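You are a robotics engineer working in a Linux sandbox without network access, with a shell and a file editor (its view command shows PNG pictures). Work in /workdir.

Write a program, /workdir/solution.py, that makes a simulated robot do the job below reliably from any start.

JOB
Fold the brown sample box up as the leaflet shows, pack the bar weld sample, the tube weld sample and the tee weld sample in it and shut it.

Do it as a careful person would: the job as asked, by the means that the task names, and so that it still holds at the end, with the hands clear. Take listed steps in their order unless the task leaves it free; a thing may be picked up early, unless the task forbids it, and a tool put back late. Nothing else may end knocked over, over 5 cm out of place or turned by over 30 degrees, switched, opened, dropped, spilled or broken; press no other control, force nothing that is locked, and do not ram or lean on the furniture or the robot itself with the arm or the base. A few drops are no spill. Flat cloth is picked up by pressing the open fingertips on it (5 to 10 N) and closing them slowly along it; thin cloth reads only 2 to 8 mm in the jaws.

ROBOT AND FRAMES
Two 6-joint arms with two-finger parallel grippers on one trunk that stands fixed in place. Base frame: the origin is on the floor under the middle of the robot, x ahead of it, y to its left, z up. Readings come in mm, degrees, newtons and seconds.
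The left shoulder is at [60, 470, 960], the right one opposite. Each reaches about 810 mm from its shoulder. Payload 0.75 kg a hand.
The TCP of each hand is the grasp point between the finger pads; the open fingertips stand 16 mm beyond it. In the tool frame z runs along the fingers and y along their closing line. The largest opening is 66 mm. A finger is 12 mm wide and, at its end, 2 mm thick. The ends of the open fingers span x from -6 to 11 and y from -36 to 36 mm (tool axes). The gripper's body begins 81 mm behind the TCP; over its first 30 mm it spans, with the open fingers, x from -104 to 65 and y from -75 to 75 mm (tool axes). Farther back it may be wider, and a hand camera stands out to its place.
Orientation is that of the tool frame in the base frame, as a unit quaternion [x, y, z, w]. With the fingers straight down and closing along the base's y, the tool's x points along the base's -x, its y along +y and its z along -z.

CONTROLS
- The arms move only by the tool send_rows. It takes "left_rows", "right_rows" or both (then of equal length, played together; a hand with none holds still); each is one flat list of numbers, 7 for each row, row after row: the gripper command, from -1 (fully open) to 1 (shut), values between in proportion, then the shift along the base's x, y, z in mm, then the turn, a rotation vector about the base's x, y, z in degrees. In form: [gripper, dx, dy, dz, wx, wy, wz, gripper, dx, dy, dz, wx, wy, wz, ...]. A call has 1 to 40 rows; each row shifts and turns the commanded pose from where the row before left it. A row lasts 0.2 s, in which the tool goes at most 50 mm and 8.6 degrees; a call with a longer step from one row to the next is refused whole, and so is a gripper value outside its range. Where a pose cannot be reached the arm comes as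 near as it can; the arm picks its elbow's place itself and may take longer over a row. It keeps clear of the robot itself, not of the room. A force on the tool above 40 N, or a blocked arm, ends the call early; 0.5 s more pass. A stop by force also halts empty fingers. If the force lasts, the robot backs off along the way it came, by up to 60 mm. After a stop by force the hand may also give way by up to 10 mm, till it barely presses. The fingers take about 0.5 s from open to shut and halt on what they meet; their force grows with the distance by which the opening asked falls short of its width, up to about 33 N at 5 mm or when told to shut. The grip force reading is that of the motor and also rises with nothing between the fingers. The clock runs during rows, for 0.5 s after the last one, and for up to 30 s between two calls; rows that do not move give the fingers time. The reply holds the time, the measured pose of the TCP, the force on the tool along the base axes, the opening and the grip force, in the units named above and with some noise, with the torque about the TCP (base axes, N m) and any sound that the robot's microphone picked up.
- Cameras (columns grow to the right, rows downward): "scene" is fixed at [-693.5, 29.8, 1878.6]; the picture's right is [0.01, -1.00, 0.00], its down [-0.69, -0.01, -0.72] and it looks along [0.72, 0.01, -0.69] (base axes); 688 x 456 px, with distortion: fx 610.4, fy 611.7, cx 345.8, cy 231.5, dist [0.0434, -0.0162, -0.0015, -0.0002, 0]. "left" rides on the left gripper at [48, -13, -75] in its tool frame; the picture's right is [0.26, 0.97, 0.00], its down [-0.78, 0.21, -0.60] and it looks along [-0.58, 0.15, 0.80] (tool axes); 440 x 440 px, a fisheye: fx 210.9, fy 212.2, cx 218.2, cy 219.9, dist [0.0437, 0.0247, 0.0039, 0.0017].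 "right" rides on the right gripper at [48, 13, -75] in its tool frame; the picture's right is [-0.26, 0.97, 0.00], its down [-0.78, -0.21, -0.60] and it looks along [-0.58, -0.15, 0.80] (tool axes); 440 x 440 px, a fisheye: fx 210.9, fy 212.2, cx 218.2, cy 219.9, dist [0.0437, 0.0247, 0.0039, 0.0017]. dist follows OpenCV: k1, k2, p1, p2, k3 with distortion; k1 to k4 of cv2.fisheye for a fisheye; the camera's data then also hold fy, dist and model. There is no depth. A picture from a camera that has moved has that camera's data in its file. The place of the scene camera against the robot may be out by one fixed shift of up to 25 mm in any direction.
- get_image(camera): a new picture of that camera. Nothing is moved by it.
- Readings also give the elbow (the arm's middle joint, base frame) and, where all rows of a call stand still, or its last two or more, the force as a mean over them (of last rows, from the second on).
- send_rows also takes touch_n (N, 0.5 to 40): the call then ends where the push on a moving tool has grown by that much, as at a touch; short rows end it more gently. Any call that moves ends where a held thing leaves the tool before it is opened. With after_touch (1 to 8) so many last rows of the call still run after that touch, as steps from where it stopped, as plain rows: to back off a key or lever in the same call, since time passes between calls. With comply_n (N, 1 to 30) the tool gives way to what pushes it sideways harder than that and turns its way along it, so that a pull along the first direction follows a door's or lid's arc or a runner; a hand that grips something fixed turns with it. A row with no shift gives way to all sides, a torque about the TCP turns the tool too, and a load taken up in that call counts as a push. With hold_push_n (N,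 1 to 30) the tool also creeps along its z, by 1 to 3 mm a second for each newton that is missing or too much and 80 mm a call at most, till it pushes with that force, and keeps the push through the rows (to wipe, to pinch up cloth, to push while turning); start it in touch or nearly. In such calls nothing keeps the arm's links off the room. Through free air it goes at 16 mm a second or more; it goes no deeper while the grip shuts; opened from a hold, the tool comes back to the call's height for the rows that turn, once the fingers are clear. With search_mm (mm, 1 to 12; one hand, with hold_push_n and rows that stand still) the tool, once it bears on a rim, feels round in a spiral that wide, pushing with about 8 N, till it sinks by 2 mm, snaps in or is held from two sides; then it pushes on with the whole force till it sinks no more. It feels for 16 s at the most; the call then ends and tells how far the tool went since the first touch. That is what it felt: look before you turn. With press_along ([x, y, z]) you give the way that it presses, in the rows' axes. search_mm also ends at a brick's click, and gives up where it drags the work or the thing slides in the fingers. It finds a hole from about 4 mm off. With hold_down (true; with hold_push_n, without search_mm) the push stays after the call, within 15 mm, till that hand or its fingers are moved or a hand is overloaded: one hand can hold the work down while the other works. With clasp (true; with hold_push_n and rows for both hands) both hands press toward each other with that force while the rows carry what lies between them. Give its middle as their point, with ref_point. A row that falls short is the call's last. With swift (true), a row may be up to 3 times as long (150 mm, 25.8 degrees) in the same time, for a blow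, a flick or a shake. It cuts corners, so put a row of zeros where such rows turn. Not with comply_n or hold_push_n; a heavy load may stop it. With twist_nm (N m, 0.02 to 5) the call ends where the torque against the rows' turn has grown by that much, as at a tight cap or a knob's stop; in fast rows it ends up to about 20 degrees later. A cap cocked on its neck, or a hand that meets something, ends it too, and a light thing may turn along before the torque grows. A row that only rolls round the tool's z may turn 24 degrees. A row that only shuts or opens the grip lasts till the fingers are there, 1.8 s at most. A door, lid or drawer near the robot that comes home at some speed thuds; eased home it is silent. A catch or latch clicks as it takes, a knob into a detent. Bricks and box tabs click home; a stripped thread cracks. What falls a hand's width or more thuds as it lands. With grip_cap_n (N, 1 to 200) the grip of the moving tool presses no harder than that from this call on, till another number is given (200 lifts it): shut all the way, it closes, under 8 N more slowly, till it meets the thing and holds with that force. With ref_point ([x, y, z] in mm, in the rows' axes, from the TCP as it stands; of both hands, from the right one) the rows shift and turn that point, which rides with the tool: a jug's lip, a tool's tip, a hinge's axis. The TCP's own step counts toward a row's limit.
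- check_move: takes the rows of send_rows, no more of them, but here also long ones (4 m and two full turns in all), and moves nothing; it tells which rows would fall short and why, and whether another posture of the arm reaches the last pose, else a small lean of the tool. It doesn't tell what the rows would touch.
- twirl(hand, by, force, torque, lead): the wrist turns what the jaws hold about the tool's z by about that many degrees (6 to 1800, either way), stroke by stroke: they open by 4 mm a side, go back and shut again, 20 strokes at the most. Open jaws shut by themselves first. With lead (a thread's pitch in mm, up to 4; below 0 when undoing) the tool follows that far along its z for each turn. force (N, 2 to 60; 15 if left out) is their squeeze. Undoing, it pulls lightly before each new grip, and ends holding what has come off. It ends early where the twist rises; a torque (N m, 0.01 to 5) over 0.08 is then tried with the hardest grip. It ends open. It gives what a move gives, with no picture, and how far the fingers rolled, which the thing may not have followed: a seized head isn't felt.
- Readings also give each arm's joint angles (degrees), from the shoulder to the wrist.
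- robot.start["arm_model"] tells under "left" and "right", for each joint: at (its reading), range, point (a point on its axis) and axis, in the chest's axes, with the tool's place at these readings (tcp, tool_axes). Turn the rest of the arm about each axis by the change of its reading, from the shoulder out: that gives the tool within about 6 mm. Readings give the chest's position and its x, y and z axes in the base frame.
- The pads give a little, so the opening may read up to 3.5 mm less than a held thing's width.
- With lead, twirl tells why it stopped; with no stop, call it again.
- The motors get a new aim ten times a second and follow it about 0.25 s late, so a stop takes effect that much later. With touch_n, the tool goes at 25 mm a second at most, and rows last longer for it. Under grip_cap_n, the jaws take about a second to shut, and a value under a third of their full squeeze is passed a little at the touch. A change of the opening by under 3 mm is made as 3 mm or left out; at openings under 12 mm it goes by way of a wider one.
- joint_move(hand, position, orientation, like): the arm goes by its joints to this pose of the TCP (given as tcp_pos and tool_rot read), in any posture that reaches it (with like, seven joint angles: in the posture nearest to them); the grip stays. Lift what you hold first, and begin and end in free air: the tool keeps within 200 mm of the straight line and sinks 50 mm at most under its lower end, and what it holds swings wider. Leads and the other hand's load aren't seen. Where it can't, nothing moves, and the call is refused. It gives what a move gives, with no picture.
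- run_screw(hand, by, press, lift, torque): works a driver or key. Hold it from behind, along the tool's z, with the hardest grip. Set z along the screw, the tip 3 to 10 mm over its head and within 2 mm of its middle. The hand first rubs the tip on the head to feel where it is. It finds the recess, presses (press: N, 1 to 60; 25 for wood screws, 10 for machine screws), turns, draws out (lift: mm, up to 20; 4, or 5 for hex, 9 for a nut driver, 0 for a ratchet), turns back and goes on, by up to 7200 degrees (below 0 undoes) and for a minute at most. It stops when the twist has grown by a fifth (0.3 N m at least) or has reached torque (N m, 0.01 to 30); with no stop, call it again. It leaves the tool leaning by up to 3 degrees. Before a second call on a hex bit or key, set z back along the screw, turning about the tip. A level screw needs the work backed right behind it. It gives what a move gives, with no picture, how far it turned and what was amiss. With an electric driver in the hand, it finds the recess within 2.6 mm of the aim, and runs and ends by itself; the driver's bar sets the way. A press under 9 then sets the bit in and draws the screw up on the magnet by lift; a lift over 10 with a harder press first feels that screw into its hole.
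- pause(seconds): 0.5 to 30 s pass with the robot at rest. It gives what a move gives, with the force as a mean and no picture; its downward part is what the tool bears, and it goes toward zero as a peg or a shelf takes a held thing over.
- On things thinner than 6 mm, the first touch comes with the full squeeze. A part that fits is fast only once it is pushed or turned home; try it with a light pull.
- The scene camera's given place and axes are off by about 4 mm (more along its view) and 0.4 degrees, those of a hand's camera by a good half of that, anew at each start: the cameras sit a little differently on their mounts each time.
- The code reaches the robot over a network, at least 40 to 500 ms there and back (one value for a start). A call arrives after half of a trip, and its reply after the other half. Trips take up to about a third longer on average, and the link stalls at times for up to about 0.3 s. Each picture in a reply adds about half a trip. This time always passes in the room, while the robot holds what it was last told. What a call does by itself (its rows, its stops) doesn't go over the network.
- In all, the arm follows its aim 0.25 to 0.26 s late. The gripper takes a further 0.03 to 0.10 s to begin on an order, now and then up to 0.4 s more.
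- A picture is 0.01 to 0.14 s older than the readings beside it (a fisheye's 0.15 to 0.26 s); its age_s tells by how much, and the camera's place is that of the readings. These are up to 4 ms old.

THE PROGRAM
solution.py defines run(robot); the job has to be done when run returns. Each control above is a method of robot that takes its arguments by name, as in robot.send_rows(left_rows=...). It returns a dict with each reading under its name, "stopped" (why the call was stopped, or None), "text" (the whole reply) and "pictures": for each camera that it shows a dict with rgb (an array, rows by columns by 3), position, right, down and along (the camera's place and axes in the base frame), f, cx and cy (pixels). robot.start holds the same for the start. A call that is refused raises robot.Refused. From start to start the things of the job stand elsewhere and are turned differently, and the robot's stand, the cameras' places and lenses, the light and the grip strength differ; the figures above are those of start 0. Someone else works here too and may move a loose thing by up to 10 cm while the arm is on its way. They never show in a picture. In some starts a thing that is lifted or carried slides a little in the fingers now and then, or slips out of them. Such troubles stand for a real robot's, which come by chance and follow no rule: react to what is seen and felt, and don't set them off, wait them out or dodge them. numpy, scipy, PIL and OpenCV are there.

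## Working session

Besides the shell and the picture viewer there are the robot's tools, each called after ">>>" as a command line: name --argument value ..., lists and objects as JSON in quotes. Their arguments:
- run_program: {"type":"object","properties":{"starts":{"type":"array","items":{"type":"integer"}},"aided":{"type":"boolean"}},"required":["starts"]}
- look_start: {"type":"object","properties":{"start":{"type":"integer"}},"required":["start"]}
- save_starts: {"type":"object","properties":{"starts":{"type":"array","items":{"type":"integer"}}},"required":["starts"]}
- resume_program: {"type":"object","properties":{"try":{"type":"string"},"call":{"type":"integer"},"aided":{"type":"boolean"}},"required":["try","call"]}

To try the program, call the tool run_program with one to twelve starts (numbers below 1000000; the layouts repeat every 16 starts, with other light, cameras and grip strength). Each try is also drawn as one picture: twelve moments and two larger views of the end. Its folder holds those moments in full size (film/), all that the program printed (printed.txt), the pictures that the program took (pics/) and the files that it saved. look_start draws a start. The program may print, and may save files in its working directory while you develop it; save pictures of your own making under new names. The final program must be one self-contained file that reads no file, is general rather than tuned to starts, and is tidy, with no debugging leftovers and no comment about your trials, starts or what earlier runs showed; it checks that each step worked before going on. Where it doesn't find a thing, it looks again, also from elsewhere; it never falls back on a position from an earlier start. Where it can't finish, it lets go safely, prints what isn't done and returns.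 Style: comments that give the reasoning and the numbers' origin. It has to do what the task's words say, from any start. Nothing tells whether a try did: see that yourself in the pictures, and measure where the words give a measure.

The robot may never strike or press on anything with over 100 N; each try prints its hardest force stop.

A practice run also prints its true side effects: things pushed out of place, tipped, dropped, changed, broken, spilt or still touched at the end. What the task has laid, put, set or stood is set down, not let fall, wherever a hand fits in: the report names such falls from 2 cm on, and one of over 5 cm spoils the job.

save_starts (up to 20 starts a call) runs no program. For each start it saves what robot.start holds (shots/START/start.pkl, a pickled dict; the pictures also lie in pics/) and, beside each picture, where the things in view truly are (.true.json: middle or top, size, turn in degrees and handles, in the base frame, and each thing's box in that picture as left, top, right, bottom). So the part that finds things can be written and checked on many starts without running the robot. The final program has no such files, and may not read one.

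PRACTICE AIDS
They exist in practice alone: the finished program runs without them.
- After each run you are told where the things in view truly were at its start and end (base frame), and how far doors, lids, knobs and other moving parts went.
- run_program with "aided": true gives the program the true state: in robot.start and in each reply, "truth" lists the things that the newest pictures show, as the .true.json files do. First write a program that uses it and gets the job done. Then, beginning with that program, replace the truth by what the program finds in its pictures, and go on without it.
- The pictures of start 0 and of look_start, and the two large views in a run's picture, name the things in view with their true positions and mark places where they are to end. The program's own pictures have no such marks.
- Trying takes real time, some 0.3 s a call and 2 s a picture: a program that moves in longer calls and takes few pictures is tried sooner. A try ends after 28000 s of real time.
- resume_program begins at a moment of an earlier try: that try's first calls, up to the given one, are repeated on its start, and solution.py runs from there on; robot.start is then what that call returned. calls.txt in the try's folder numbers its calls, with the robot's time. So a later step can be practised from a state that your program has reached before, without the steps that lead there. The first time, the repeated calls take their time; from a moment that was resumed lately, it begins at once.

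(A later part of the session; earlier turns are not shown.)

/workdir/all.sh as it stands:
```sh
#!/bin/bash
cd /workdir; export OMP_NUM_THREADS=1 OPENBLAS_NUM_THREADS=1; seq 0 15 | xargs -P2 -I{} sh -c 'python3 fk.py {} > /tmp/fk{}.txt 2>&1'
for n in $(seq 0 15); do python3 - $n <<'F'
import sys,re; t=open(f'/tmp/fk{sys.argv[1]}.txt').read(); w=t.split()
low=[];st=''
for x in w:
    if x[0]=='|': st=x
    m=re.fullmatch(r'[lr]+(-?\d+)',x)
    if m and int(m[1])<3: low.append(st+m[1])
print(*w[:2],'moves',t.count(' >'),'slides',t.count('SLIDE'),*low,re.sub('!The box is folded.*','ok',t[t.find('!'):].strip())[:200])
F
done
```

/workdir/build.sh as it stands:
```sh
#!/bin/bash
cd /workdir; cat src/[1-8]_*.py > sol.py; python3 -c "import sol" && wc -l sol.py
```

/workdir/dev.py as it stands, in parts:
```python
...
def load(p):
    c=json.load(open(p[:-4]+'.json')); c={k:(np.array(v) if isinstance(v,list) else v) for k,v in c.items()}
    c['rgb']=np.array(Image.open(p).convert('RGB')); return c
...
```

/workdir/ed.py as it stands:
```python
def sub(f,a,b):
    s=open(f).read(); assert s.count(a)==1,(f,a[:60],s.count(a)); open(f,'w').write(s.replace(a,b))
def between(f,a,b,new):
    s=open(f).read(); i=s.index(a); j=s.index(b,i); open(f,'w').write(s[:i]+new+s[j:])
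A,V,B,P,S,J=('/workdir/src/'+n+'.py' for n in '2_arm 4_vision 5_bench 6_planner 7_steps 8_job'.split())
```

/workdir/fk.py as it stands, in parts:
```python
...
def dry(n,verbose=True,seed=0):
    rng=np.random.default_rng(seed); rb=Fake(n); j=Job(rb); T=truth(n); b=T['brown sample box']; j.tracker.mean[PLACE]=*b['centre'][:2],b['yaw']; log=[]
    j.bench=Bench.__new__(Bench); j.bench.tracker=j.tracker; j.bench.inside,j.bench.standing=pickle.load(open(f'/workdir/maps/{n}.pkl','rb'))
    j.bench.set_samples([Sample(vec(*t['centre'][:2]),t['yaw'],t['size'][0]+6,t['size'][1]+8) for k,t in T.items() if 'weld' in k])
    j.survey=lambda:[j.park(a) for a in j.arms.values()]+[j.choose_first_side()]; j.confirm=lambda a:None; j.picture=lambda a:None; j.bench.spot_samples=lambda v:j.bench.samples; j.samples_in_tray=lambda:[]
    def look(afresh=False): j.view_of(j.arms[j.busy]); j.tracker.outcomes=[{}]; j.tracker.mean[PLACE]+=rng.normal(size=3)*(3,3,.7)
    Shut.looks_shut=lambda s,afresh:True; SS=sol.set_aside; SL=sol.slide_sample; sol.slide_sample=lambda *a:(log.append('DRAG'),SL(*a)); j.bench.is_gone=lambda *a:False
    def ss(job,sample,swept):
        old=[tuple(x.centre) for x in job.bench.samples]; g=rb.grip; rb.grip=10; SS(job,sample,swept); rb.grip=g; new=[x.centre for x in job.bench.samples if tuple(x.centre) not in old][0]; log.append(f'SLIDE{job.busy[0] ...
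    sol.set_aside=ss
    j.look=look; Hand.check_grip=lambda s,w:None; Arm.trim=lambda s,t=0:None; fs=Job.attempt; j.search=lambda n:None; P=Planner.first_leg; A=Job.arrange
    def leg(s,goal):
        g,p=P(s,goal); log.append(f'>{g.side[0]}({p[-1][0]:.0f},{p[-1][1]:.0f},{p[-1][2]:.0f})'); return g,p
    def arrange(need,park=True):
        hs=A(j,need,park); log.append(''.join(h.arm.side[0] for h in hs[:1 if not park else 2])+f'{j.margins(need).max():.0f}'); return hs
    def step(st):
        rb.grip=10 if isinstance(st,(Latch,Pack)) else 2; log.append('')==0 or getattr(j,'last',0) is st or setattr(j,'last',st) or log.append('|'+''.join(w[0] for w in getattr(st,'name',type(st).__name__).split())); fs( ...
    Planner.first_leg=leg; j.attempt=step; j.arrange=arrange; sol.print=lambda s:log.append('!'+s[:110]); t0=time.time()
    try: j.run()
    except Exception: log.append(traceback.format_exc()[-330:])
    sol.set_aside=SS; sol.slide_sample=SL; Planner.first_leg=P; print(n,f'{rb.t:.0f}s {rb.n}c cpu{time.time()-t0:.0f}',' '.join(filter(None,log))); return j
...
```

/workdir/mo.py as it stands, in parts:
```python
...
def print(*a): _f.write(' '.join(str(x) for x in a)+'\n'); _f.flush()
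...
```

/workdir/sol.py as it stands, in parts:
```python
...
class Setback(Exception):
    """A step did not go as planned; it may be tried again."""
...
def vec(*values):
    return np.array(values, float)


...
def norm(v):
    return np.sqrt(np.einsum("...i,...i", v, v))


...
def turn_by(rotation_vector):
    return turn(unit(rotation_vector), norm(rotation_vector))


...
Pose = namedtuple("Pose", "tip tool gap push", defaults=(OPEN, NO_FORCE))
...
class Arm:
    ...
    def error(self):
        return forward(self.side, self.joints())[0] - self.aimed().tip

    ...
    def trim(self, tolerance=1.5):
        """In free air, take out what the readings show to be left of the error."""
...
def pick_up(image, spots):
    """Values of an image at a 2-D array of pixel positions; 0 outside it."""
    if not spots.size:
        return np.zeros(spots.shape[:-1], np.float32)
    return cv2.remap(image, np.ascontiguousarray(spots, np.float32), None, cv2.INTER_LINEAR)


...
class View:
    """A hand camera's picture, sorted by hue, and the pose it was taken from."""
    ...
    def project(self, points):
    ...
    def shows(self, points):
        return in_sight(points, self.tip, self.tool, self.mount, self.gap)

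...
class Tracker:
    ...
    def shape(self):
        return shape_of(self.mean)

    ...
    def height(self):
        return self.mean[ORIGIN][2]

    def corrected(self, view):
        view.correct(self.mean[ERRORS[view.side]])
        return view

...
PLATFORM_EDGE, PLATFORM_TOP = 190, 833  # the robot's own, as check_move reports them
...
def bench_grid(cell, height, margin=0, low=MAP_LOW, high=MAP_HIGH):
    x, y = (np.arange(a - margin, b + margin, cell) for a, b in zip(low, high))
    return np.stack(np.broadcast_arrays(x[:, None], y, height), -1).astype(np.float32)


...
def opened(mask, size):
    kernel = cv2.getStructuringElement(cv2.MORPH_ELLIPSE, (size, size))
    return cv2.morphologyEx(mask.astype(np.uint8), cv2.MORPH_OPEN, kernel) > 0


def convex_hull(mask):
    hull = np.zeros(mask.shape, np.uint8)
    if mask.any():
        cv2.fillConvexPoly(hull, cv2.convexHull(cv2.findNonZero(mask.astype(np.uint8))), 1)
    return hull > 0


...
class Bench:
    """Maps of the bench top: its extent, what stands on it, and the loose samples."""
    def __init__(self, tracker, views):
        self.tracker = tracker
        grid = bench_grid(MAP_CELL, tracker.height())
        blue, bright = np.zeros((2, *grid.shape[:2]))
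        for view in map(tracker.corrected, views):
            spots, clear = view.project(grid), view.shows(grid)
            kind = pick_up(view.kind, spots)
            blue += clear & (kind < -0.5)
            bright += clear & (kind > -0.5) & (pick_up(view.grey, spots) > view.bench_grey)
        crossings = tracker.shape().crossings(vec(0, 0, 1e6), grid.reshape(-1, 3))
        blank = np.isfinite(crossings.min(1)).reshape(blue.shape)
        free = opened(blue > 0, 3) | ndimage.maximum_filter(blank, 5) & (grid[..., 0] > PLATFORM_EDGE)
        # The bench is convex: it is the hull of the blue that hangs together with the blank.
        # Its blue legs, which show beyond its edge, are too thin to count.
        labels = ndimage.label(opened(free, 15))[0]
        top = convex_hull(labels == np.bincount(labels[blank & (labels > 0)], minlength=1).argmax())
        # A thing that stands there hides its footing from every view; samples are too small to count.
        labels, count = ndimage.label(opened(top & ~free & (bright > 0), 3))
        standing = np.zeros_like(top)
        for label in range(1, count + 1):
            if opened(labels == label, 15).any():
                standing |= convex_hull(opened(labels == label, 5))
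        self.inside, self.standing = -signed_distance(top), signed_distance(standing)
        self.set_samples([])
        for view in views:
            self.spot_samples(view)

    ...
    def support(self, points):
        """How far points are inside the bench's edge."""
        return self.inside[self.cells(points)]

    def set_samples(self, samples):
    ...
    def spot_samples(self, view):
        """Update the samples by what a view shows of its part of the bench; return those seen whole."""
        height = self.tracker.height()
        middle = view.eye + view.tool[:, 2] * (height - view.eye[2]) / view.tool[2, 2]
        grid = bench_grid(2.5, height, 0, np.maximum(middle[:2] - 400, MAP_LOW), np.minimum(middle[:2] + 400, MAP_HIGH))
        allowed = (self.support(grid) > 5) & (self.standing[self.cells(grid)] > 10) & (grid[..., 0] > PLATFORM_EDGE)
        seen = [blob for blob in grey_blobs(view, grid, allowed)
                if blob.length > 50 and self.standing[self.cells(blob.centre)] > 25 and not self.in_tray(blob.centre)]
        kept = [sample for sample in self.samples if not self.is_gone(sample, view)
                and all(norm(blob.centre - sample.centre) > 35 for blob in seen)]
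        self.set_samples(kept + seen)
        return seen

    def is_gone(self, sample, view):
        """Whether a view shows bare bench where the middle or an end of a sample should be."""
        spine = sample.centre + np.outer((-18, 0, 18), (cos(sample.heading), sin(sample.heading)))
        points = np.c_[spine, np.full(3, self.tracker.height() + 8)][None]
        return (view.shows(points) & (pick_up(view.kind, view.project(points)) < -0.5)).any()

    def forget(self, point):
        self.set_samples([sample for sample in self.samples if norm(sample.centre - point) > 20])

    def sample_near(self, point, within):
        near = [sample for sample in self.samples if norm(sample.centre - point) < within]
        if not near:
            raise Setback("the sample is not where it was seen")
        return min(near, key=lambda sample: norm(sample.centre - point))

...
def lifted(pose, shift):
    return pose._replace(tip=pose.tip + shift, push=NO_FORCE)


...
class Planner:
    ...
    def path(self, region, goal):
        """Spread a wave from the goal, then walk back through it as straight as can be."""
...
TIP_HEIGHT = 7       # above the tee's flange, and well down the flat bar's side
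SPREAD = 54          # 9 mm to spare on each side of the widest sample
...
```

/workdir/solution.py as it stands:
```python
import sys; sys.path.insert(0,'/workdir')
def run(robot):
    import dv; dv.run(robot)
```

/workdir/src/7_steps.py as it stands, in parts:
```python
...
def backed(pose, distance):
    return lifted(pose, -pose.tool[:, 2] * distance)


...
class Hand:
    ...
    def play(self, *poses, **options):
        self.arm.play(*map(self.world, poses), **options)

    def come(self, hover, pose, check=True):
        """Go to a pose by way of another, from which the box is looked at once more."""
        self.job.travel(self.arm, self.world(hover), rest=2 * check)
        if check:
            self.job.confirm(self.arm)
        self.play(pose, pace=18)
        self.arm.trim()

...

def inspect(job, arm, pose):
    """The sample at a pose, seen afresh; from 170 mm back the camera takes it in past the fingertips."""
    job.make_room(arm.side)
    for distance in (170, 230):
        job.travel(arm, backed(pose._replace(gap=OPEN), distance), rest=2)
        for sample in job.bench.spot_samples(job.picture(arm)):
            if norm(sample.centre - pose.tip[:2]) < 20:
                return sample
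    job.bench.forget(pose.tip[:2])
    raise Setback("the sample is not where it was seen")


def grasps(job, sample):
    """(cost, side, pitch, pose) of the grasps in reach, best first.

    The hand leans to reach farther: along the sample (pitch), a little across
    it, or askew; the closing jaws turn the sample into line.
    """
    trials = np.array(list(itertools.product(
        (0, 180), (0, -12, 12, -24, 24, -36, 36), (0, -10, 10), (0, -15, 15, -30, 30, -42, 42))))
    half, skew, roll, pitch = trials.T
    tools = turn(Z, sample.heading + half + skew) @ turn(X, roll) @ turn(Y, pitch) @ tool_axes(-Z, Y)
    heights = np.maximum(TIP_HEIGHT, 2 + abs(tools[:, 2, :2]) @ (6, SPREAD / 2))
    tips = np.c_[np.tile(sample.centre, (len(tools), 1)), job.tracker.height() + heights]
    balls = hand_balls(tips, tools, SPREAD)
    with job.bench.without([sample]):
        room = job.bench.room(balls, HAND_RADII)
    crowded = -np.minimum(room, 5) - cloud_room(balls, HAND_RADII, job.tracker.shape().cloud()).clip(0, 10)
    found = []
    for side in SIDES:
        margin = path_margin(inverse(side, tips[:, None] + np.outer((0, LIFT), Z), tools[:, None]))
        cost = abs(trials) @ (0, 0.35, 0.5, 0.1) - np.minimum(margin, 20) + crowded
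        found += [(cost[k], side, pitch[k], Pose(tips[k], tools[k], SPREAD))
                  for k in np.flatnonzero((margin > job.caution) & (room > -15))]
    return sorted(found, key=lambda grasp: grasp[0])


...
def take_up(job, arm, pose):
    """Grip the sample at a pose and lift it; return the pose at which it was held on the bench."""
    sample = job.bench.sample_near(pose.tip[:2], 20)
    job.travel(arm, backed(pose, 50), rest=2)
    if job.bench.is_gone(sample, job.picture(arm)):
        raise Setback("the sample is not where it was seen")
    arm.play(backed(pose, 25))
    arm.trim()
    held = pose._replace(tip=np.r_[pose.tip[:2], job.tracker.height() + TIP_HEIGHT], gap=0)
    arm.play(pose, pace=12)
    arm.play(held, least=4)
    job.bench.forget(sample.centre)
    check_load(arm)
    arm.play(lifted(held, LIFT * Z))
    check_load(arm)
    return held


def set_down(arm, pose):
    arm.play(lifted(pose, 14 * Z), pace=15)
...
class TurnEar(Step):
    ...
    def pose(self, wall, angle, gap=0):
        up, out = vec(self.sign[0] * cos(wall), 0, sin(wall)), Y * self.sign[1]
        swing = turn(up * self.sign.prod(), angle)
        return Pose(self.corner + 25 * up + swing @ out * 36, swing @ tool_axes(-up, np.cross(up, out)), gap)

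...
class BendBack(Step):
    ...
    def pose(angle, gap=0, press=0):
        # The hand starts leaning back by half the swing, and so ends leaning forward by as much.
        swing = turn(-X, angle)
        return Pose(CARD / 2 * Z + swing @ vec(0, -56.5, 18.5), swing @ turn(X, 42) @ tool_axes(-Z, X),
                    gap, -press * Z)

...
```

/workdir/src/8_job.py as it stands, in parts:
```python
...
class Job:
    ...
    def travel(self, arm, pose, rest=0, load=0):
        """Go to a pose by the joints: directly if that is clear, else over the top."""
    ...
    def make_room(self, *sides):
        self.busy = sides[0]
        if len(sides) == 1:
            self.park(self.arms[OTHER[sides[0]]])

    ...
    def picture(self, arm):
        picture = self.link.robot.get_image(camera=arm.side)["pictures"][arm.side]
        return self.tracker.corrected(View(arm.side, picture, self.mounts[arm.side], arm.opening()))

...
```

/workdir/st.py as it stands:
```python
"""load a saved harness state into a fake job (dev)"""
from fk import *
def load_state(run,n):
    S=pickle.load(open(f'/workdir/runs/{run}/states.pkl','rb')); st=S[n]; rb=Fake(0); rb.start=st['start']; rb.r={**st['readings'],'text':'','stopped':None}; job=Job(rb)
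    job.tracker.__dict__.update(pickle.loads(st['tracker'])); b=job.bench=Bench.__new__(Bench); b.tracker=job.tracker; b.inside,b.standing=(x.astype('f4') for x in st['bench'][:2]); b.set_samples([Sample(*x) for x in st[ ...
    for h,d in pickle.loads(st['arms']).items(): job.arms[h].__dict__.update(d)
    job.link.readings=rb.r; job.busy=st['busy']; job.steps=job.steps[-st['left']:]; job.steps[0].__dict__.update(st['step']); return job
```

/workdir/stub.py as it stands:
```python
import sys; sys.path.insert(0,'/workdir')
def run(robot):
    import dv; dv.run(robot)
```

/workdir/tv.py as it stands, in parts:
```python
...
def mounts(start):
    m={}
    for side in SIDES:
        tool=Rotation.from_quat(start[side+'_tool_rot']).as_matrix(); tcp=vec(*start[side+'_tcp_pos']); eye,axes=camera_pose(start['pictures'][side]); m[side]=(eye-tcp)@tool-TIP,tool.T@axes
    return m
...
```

```bash
cd /workdir && cat > /tmp/t.py <<'F'
import sys,re; sys.path.insert(0,'/workdir')
from st import *
tiles=[]
for r in (10,0,6,3,5,8):
    run=f'061_start{r}'; mounts,pics=pickle.load(open(f'runs/{run}/pics.pkl','rb')); S=pickle.load(open(f'runs/{run}/states.pkl','rb'))
    job=load_state(run,min(S)); b=job.bench; grid=bench_grid(5,job.tracker.height()); blue=np.zeros(grid.shape[:2]); non=blue.copy()
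    for c,side,pic,T,trk in pics[:16]:
        v=job.tracker.corrected(View(side,pic,mounts[side],66)); sp,cl=v.project(grid),v.shows(grid); k=pick_up(v.kind,sp); blue+=cl&(k<-.5); non+=cl&(abs(k)<.5)
    im=np.stack([non/ (non+blue+1e-3)*200,(non+blue>0)*40,blue/(non+blue+1e-3)*255],-1).astype(np.uint8); im[abs(b.inside)<6]=(0,255,0)
    tiles.append(cv2.resize(np.ascontiguousarray(im[::-1,::-1]),None,fx=1.5,fy=1.5,interpolation=cv2.INTER_NEAREST))
cv2.imwrite('v/a.png',np.vstack([np.hstack(tiles[i:i+2]) for i in (0,2,4)])[...,::-1])
F
python3 /tmp/t.py
```

```text
(no output)
```

View /workdir/v/a.png

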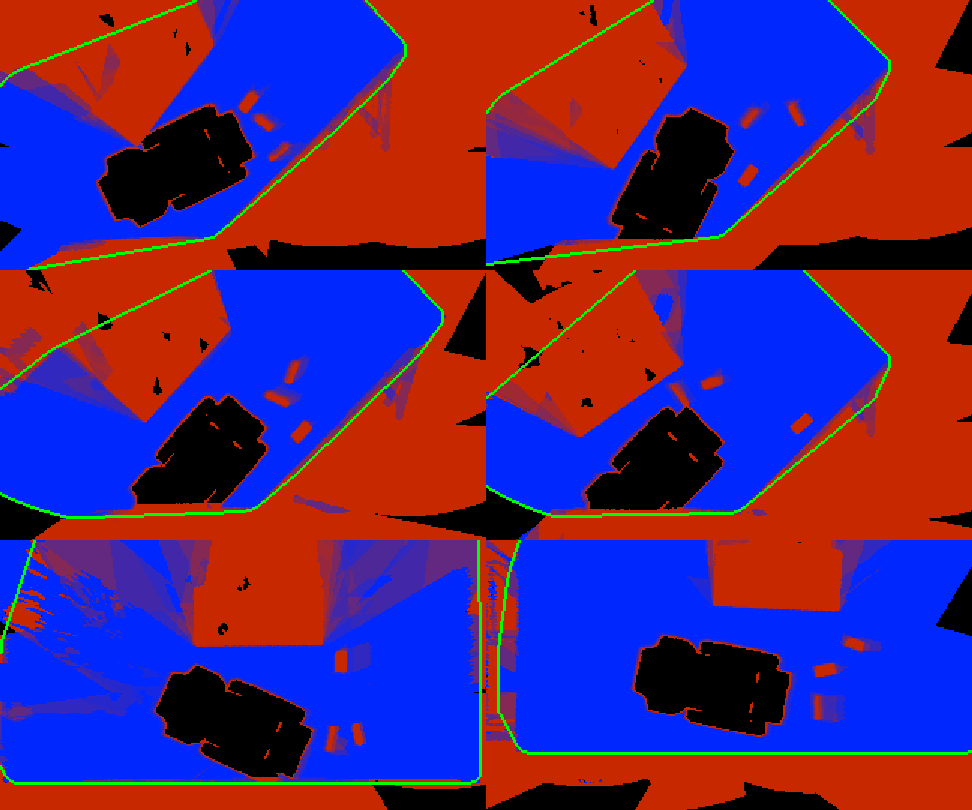

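```bash
cd /workdir && cat > e1.py <<'F'
from ed import *
sub(B,"        blue, bright = np.zeros((2, *grid.shape[:2]))","        seen, blue, bright = np.zeros((3, *grid.shape[:2]))")
sub(B,"            blue += clear & (kind < -0.5)\n","            seen += clear\n            blue += clear & (kind < -0.5)\n")
between(B,"        free = opened(blue > 0, 3)","        top = convex_hull",'''        covered = ndimage.maximum_filter(blank, 5) & (grid[..., 0] > PLATFORM_EDGE)
        free = opened(blue > 0, 3) | covered
        # The bench is convex: it is the hull of the blue that hangs together with the blank.
        # Its blue sides and legs show beyond its edge, but at other places in each view.
        labels = ndimage.label(opened((blue > 0.75 * seen) | covered, 15))[0]
''')
between(S,"def inspect(job","def grasps(job",'''def inspect(job, arm, pose):
    """The sample at a pose, seen afresh and more from above than the hand will come."""
    job.make_room(arm.side)
    tilt = np.cross(pose.tool[:, 2], -Z) * 60
    # From 170 mm back the camera takes the sample in past the fingertips.
    for distance, share in ((170, 0.4), (230, 0.7)):
        job.travel(arm, backed(Pose(pose.tip, turn_by(share * tilt) @ pose.tool), distance), rest=2)
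        if any(norm(sample.centre - pose.tip[:2]) < 100 for sample in job.bench.spot_samples(job.picture(arm))
               if sample is job.bench.sample_near(pose.tip[:2], 100)):
            break
    return job.bench.sample_near(pose.tip[:2], 100)


''')
sub(S,'''        if any(norm(sample.centre - pose.tip[:2]) < 100 for sample in job.bench.spot_samples(job.picture(arm))
               if sample is job.bench.sample_near(pose.tip[:2], 100)):
            break
    return job.bench.sample_near(pose.tip[:2], 100)
''','''        if any(norm(sample.centre - pose.tip[:2]) < 25 for sample in job.bench.spot_samples(job.picture(arm))):
            break
    return job.bench.sample_near(pose.tip[:2], 25)
''')
between(S,"    arm.play(backed(pose, 25))\n    arm.trim()\n    held","    job.bench.forget(sample.centre)",'''    arm.play(backed(pose, 25))
    arm.trim()
    arm.play(pose, pace=12, rest=1)
    if arm.error()[2] > 7:
        raise Setback("a finger has landed on the sample")
    # Far from the box, on which the arms are calibrated, the bench's height has to be felt.
    touch = pose._replace(tip=np.r_[pose.tip[:2], job.tracker.height() + overhang(pose.tool)], push=-10 * Z)
    arm.play(touch, least=2, rest=1)
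    bench_height = job.tracker.height() + np.clip(arm.error()[2], -5, 8)
    held = Pose(np.r_[pose.tip[:2], bench_height + TIP_HEIGHT], pose.tool, 0)
    arm.play(lifted(pose, (bench_height - job.tracker.height() + 1) * Z), least=2)
    arm.play(held, least=4)
''')
sub(S,"2 + abs(tools[:, 2, :2]) @ (6, SPREAD / 2))","2 + overhang(tools))")
sub(S,'''def grasps(job, sample):''','''def overhang(tool):
    """How far the lowest corner of the spread fingertips lies below their middle."""
    return abs(tool[..., 2, :2]) @ (6, SPREAD / 2)


def grasps(job, sample):''')
F
python3 e1.py && ./build.sh && cat > /tmp/t.py <<'F'
import sys,re; sys.path.insert(0,'/workdir')
from st import *
tiles=[]
for r in (10,0,6,3,5,8):
    run=f'061_start{r}'; mounts,pics=pickle.load(open(f'runs/{run}/pics.pkl','rb')); S=pickle.load(open(f'runs/{run}/states.pkl','rb'))
    job=load_state(run,min(S)); views=[View(side,pic,mounts[side],66) for c,side,pic,T,trk in pics[:16]]; b=Bench(job.tracker,views); grid=bench_grid(5,job.tracker.height()); blue=np.zeros(grid.shape[:2]); non=blue.copy()
    for v in views:
        sp,cl=v.project(grid),v.shows(grid); k=pick_up(v.kind,sp); blue+=cl&(k<-.5); non+=cl&(abs(k)<.5)
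    im=np.stack([non/ (non+blue+1e-3)*200,(non+blue>0)*40,blue/(non+blue+1e-3)*255],-1).astype(np.uint8); im[abs(b.inside)<6]=(0,255,0); im[abs(b.standing)<6]=255; im[abs(b.loose)<6]=(255,255,0)
    tiles.append(cv2.resize(np.ascontiguousarray(im[::-1,::-1]),None,fx=1.5,fy=1.5,interpolation=cv2.INTER_NEAREST))
cv2.imwrite('v/a.png',np.vstack([np.hstack(tiles[i:i+2]) for i in (0,2,4)])[...,::-1])
F
python3 /tmp/t.py; cat maps.py
```

```text
2459 sol.py
import json,glob,pickle,numpy as np,cv2
from dev import *; from an3 import HALF; from kin import Rz
tiles=[]
for s in [0,3,4,6,10,11,14,5,1,2,7,8,9,12,13,15]:
    c=load(glob.glob(f'shots/{s}/pics/*scene.png')[0]); T={}
    for f in glob.glob(f'shots/{s}/pics/*.true.json'):
        for t in json.load(open(f))['things']: T[t['name']]=t
    res=3.6; im=ortho(c,[450,130,740],[0,-1,0],[1,0,0],1400,900,res).copy()
    px=lambda p:(int((130-p[1])/res+700/res),int((450-p[0])/res+450/res))
    b=T['brown sample box']; P=np.r_[HALF,HALF[::-1]*[-1,1]]@Rz(np.radians(b['yaw']))[:2,:2].T+b['centre'][:2]
    cv2.polylines(im,[np.array([px(p) for p in P])],True,(255,255,0))
    for n,t in T.items():
        if 'weld' in n or n=='leaflet':
            w,d=t['size'][:2]; Q=np.array([(-w,-d),(w,-d),(w,d),(-w,d)])/2@Rz(np.radians(t['yaw']))[:2,:2].T+t['centre'][:2]
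            cv2.polylines(im,[np.array([px(p) for p in Q])],True,(255,0,0) if 'weld' in n else (255,0,255))
    for sh in ((60,470),(60,-470)): cv2.circle(im,px(sh),int(580/res),(0,255,0))
    cv2.line(im,px((195,800)),px((195,-600)),(0,255,255)); cv2.putText(im,str(s),(3,18),0,.7,(255,255,0),2); tiles.append(im)
    print(s,b['centre'][:2],b['yaw'],[(n[:4],t['centre'][:2],t['yaw']) for n,t in T.items() if 'weld' in n or n=='leaflet'])
Image.fromarray(np.vstack([np.hstack(tiles[i:i+4]) for i in range(0,16,4)])).save('v/a.png')
```

View /workdir/v/a.png

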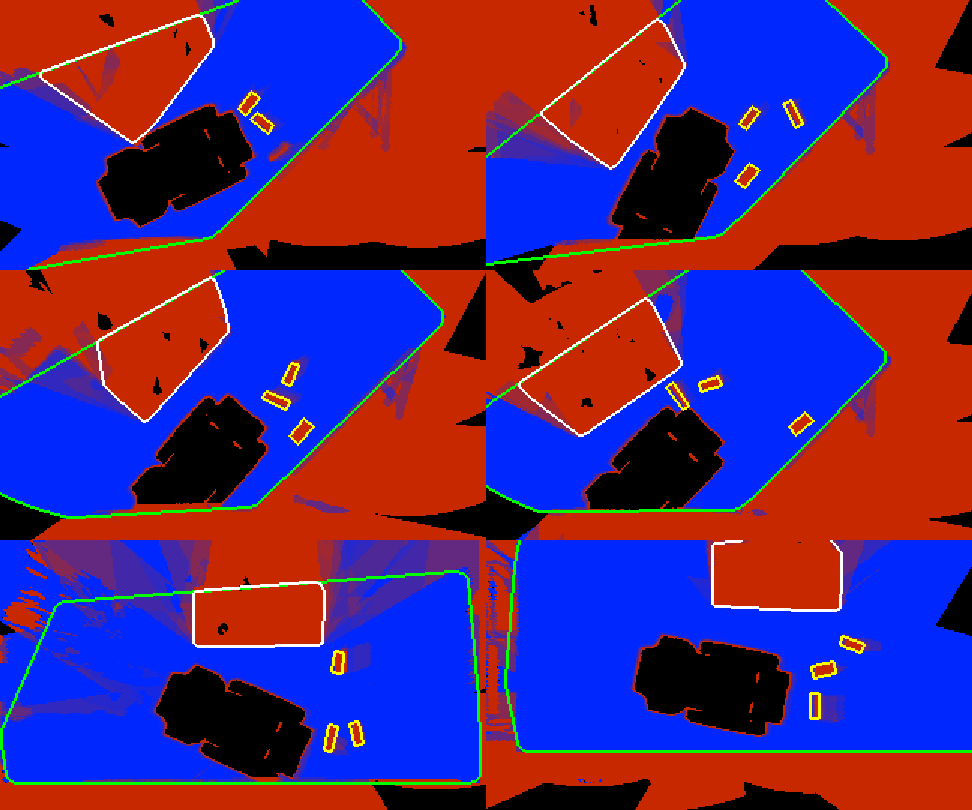

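```bash
cd /workdir && cat > e1.py <<'F'
from ed import *
between(B,"        # The bench is convex: it is","        # A thing that stands there",'''
        def bench_hull(mask):
            labels = ndimage.label(opened(mask, 15))[0]
            return convex_hull(labels == np.bincount(labels[blank & (labels > 0)], minlength=1).argmax())

        # The bench is convex: it is the hull of the blue that hangs together with the blank.
        # Its blue sides and legs show beyond its edge, but at other places in each view.
        top = bench_hull((blue > 0.75 * seen) | covered)
''')
sub(B,"opened(top & ~free & (bright > 0), 3)","opened(bench_hull(free) & ~free & (bright > 0), 3)")
sub(B,"if not self.is_gone(sample, view)\n","if self.bare_spots(sample, view) < 2\n")
sub(B,'''    def is_gone(self, sample, view):
        """Whether a view shows bare bench where the middle or an end of a sample should be."""''','''    def bare_spots(self, sample, view):
        """At how many of three spots along a sample a view shows the bare bench."""''')
sub(B,"view.project(points)) < -0.5)).any()","view.project(points)) < -0.5)).sum()")
sub(S,"job.bench.is_gone(","job.bench.bare_spots(")
sub('fk.py',"j.bench.is_gone=","j.bench.bare_spots=")
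F
python3 e1.py && ./build.sh && cat > /tmp/t2.py <<'F'
import sys,re; sys.path.insert(0,'/workdir')
from st import *
for r in (10,0,6,3,5,8,2,7):
    run=f'061_start{r}'; mounts,pics=pickle.load(open(f'runs/{run}/pics.pkl','rb')); S=pickle.load(open(f'runs/{run}/states.pkl','rb'))
    job=load_state(run,min(S)); views=[View(side,pic,mounts[side],66) for c,side,pic,T,trk in pics[:16]]; b=Bench(job.tracker,views)
    true=[vec(*t['centre'][:2]) for n,t in S[min(S)]['T'].items() if 'weld' in n]; b.set_samples([]); out=[]
    for v in views:
        seen=b.spot_samples(v); out.append(''.join('S' if any(norm(s.centre-t)<25 for s in seen) else 'k' if any(norm(s.centre-t)<25 for s in b.samples) else '.' for t in true))
    print(r,*out,len(b.samples),[round(float(b.support(t))) for t in true],np.round(b.setback,2))
F
python3 /tmp/t2.py
```

```text
2463 sol.py
10 ..S SSS SkS kkk kkk SSS kkk kkk kkk kkk kkk kkk kkk kkk kkk kkk 3 [154, 49, 238] [0.2 0.2]
0 ..S SSk Skk kkk kSS SSk kSk kkk kkk kkk kkk kkk kkk Skk kkk kkk 3 [203, 102, 77] [0.2 0.2]
6 ... SS. Sk. kk. SSS SSS SSk kkk kkk kkk kkk kkk kkk kkk kkk kkk 3 [230, 200, 70] [0.2 0.2]
3 S.. SSS SSk kkk kkS SSS kkk kkk kkk kkk kkk kkk kkk kkk kkk kkk 3 [357, 328, 63] [0.2 0.2]
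5 ... ..S ..k ..k SSS kkS kkS Skk kkk kkS kkk kkk kkk kkk kkk kkk 3 [170, 155, 270] [0.3 0. ]
8 .S. SkS kkk kkk kSk kSS SkS kSk kkk kkk kkk kkk kkk kkk kkk kkk 3 [350, 150, 270] [ 0.3 -0. ]
2 ... SS. kk. kk. kS. SSS SSS kkk kkk kkk kkk kkk kkk kkk kkk kkk 3 [355, 380, 210] [0.3 0. ]
7 ... ... ... ... ... S.S S.S kSk kkk kkk kkk kkk kkk kkk kkk kkk 3 [260, 140, 305] [ 0.3 -0.1]
```

```bash
cd /workdir && python3 - <<'F'
from ed import *
sub('fk.py',"    j.bench.set_samples([Sample(vec(*t['centre']","    j.bench.inside=j.bench.inside-25*(n in (0,3,4,6,10,11,14))\n    j.bench.set_samples([Sample(vec(*t['centre']")
F
./all.sh; cp stub.py solution.py
```

```text
0 252s moves 11 slides 0 !To fold up the left side: a finger has landed on the sample; looking again. >l(355,171,-96) !To fold up the left side: a finger has landed on the sample; looking again. >l(357,174,-96) !To fold up th
1 976s moves 7 slides 0 |lw2 !To pack the three weld samples: a finger has landed on the sample; looking again. r23 !To pack the three weld samples: a finger has landed on the sample; looking again. r25 !To pack the three weld sa
2 983s moves 7 slides 0 !To pack the three weld samples: a finger has landed on the sample; looking again. r21 !To pack the three weld samples: a finger has landed on the sample; looking again. r23 !To pack the three weld sa
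3 1057s moves 10 slides 0 !To pack the three weld samples: a finger has landed on the sample; looking again. l18 !To pack the three weld samples: a finger has landed on the sample; looking again. l20 !To pack the three weld sa
4 969s moves 6 slides 0 !To pack the three weld samples: a finger has landed on the sample; looking again. l11 !To pack the three weld samples: a finger has landed on the sample; looking again. l14 !To pack the three weld sa
5 1036s moves 9 slides 0 |P2 !To pack the three weld samples: a finger has landed on the sample; looking again. >l(375,88,-24) r33 !To pack the three weld samples: a finger has landed on the sample; looking again. r33 !To pack th
6 1067s moves 10 slides 0 !To pack the three weld samples: a finger has landed on the sample; looking again. l12 !To pack the three weld samples: a finger has landed on the sample; looking again. l17 !To pack the three weld sa
7 943s moves 6 slides 0 |rbe2 !To pack the three weld samples: a finger has landed on the sample; looking again. r24 !To pack the three weld samples: a finger has landed on the sample; looking again. r19 !To pack the three weld sa
8 942s moves 7 slides 0 !To pack the three weld samples: a finger has landed on the sample; looking again. r21 !To pack the three weld samples: a finger has landed on the sample; looking again. r22 !To pack the three weld sa
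9 915s moves 7 slides 0 ok
10 350s moves 10 slides 0 !To turn in the left front ear: a finger has landed on the sample; looking again. >l(363,196,10) !To turn in the left front ear: a finger has landed on the sample; looking again. >l(364,182,10) !To tu
11 1017s moves 8 slides 0 |lfe0 !To pack the three weld samples: a finger has landed on the sample; looking again. l6 !To pack the three weld samples: a finger has landed on the sample; looking again. l5 !To pack the three weld samp
12 927s moves 8 slides 0 |lbe1 ok
13 904s moves 7 slides 0 ok
14 987s moves 8 slides 0 |lbe1 !To pack the three weld samples: a finger has landed on the sample; looking again. l84 !To pack the three weld samples: a finger has landed on the sample; looking again. l86 !To pack the three weld sa
15 912s moves 7 slides 0 ok
```

```bash
cd /workdir && sed -i 's/Arm.trim=lambda s,t=0:None;/Arm.trim=lambda s,t=0:None; Arm.error=lambda s:np.zeros(3);/' fk.py && ./all.sh
```

```text
0 1041s moves 12 slides 2 |rs2 ok
1 928s moves 8 slides 0 |B2 ok
2 926s moves 8 slides 0 |ls2 ok
3 988s moves 11 slides 0 ok
4 900s moves 6 slides 0 ok
5 957s moves 10 slides 0 ok
6 989s moves 10 slides 0 ok
7 928s moves 8 slides 0 |P2 ok
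8 884s moves 6 slides 0 ok
9 903s moves 8 slides 0 ok
10 1005s moves 11 slides 1 |B1 ok
11 960s moves 10 slides 0 ok
12 955s moves 10 slides 0 |lbe2 ok
13 959s moves 10 slides 0 ok
14 940s moves 9 slides 0 ok
15 952s moves 11 slides 0 ok
```

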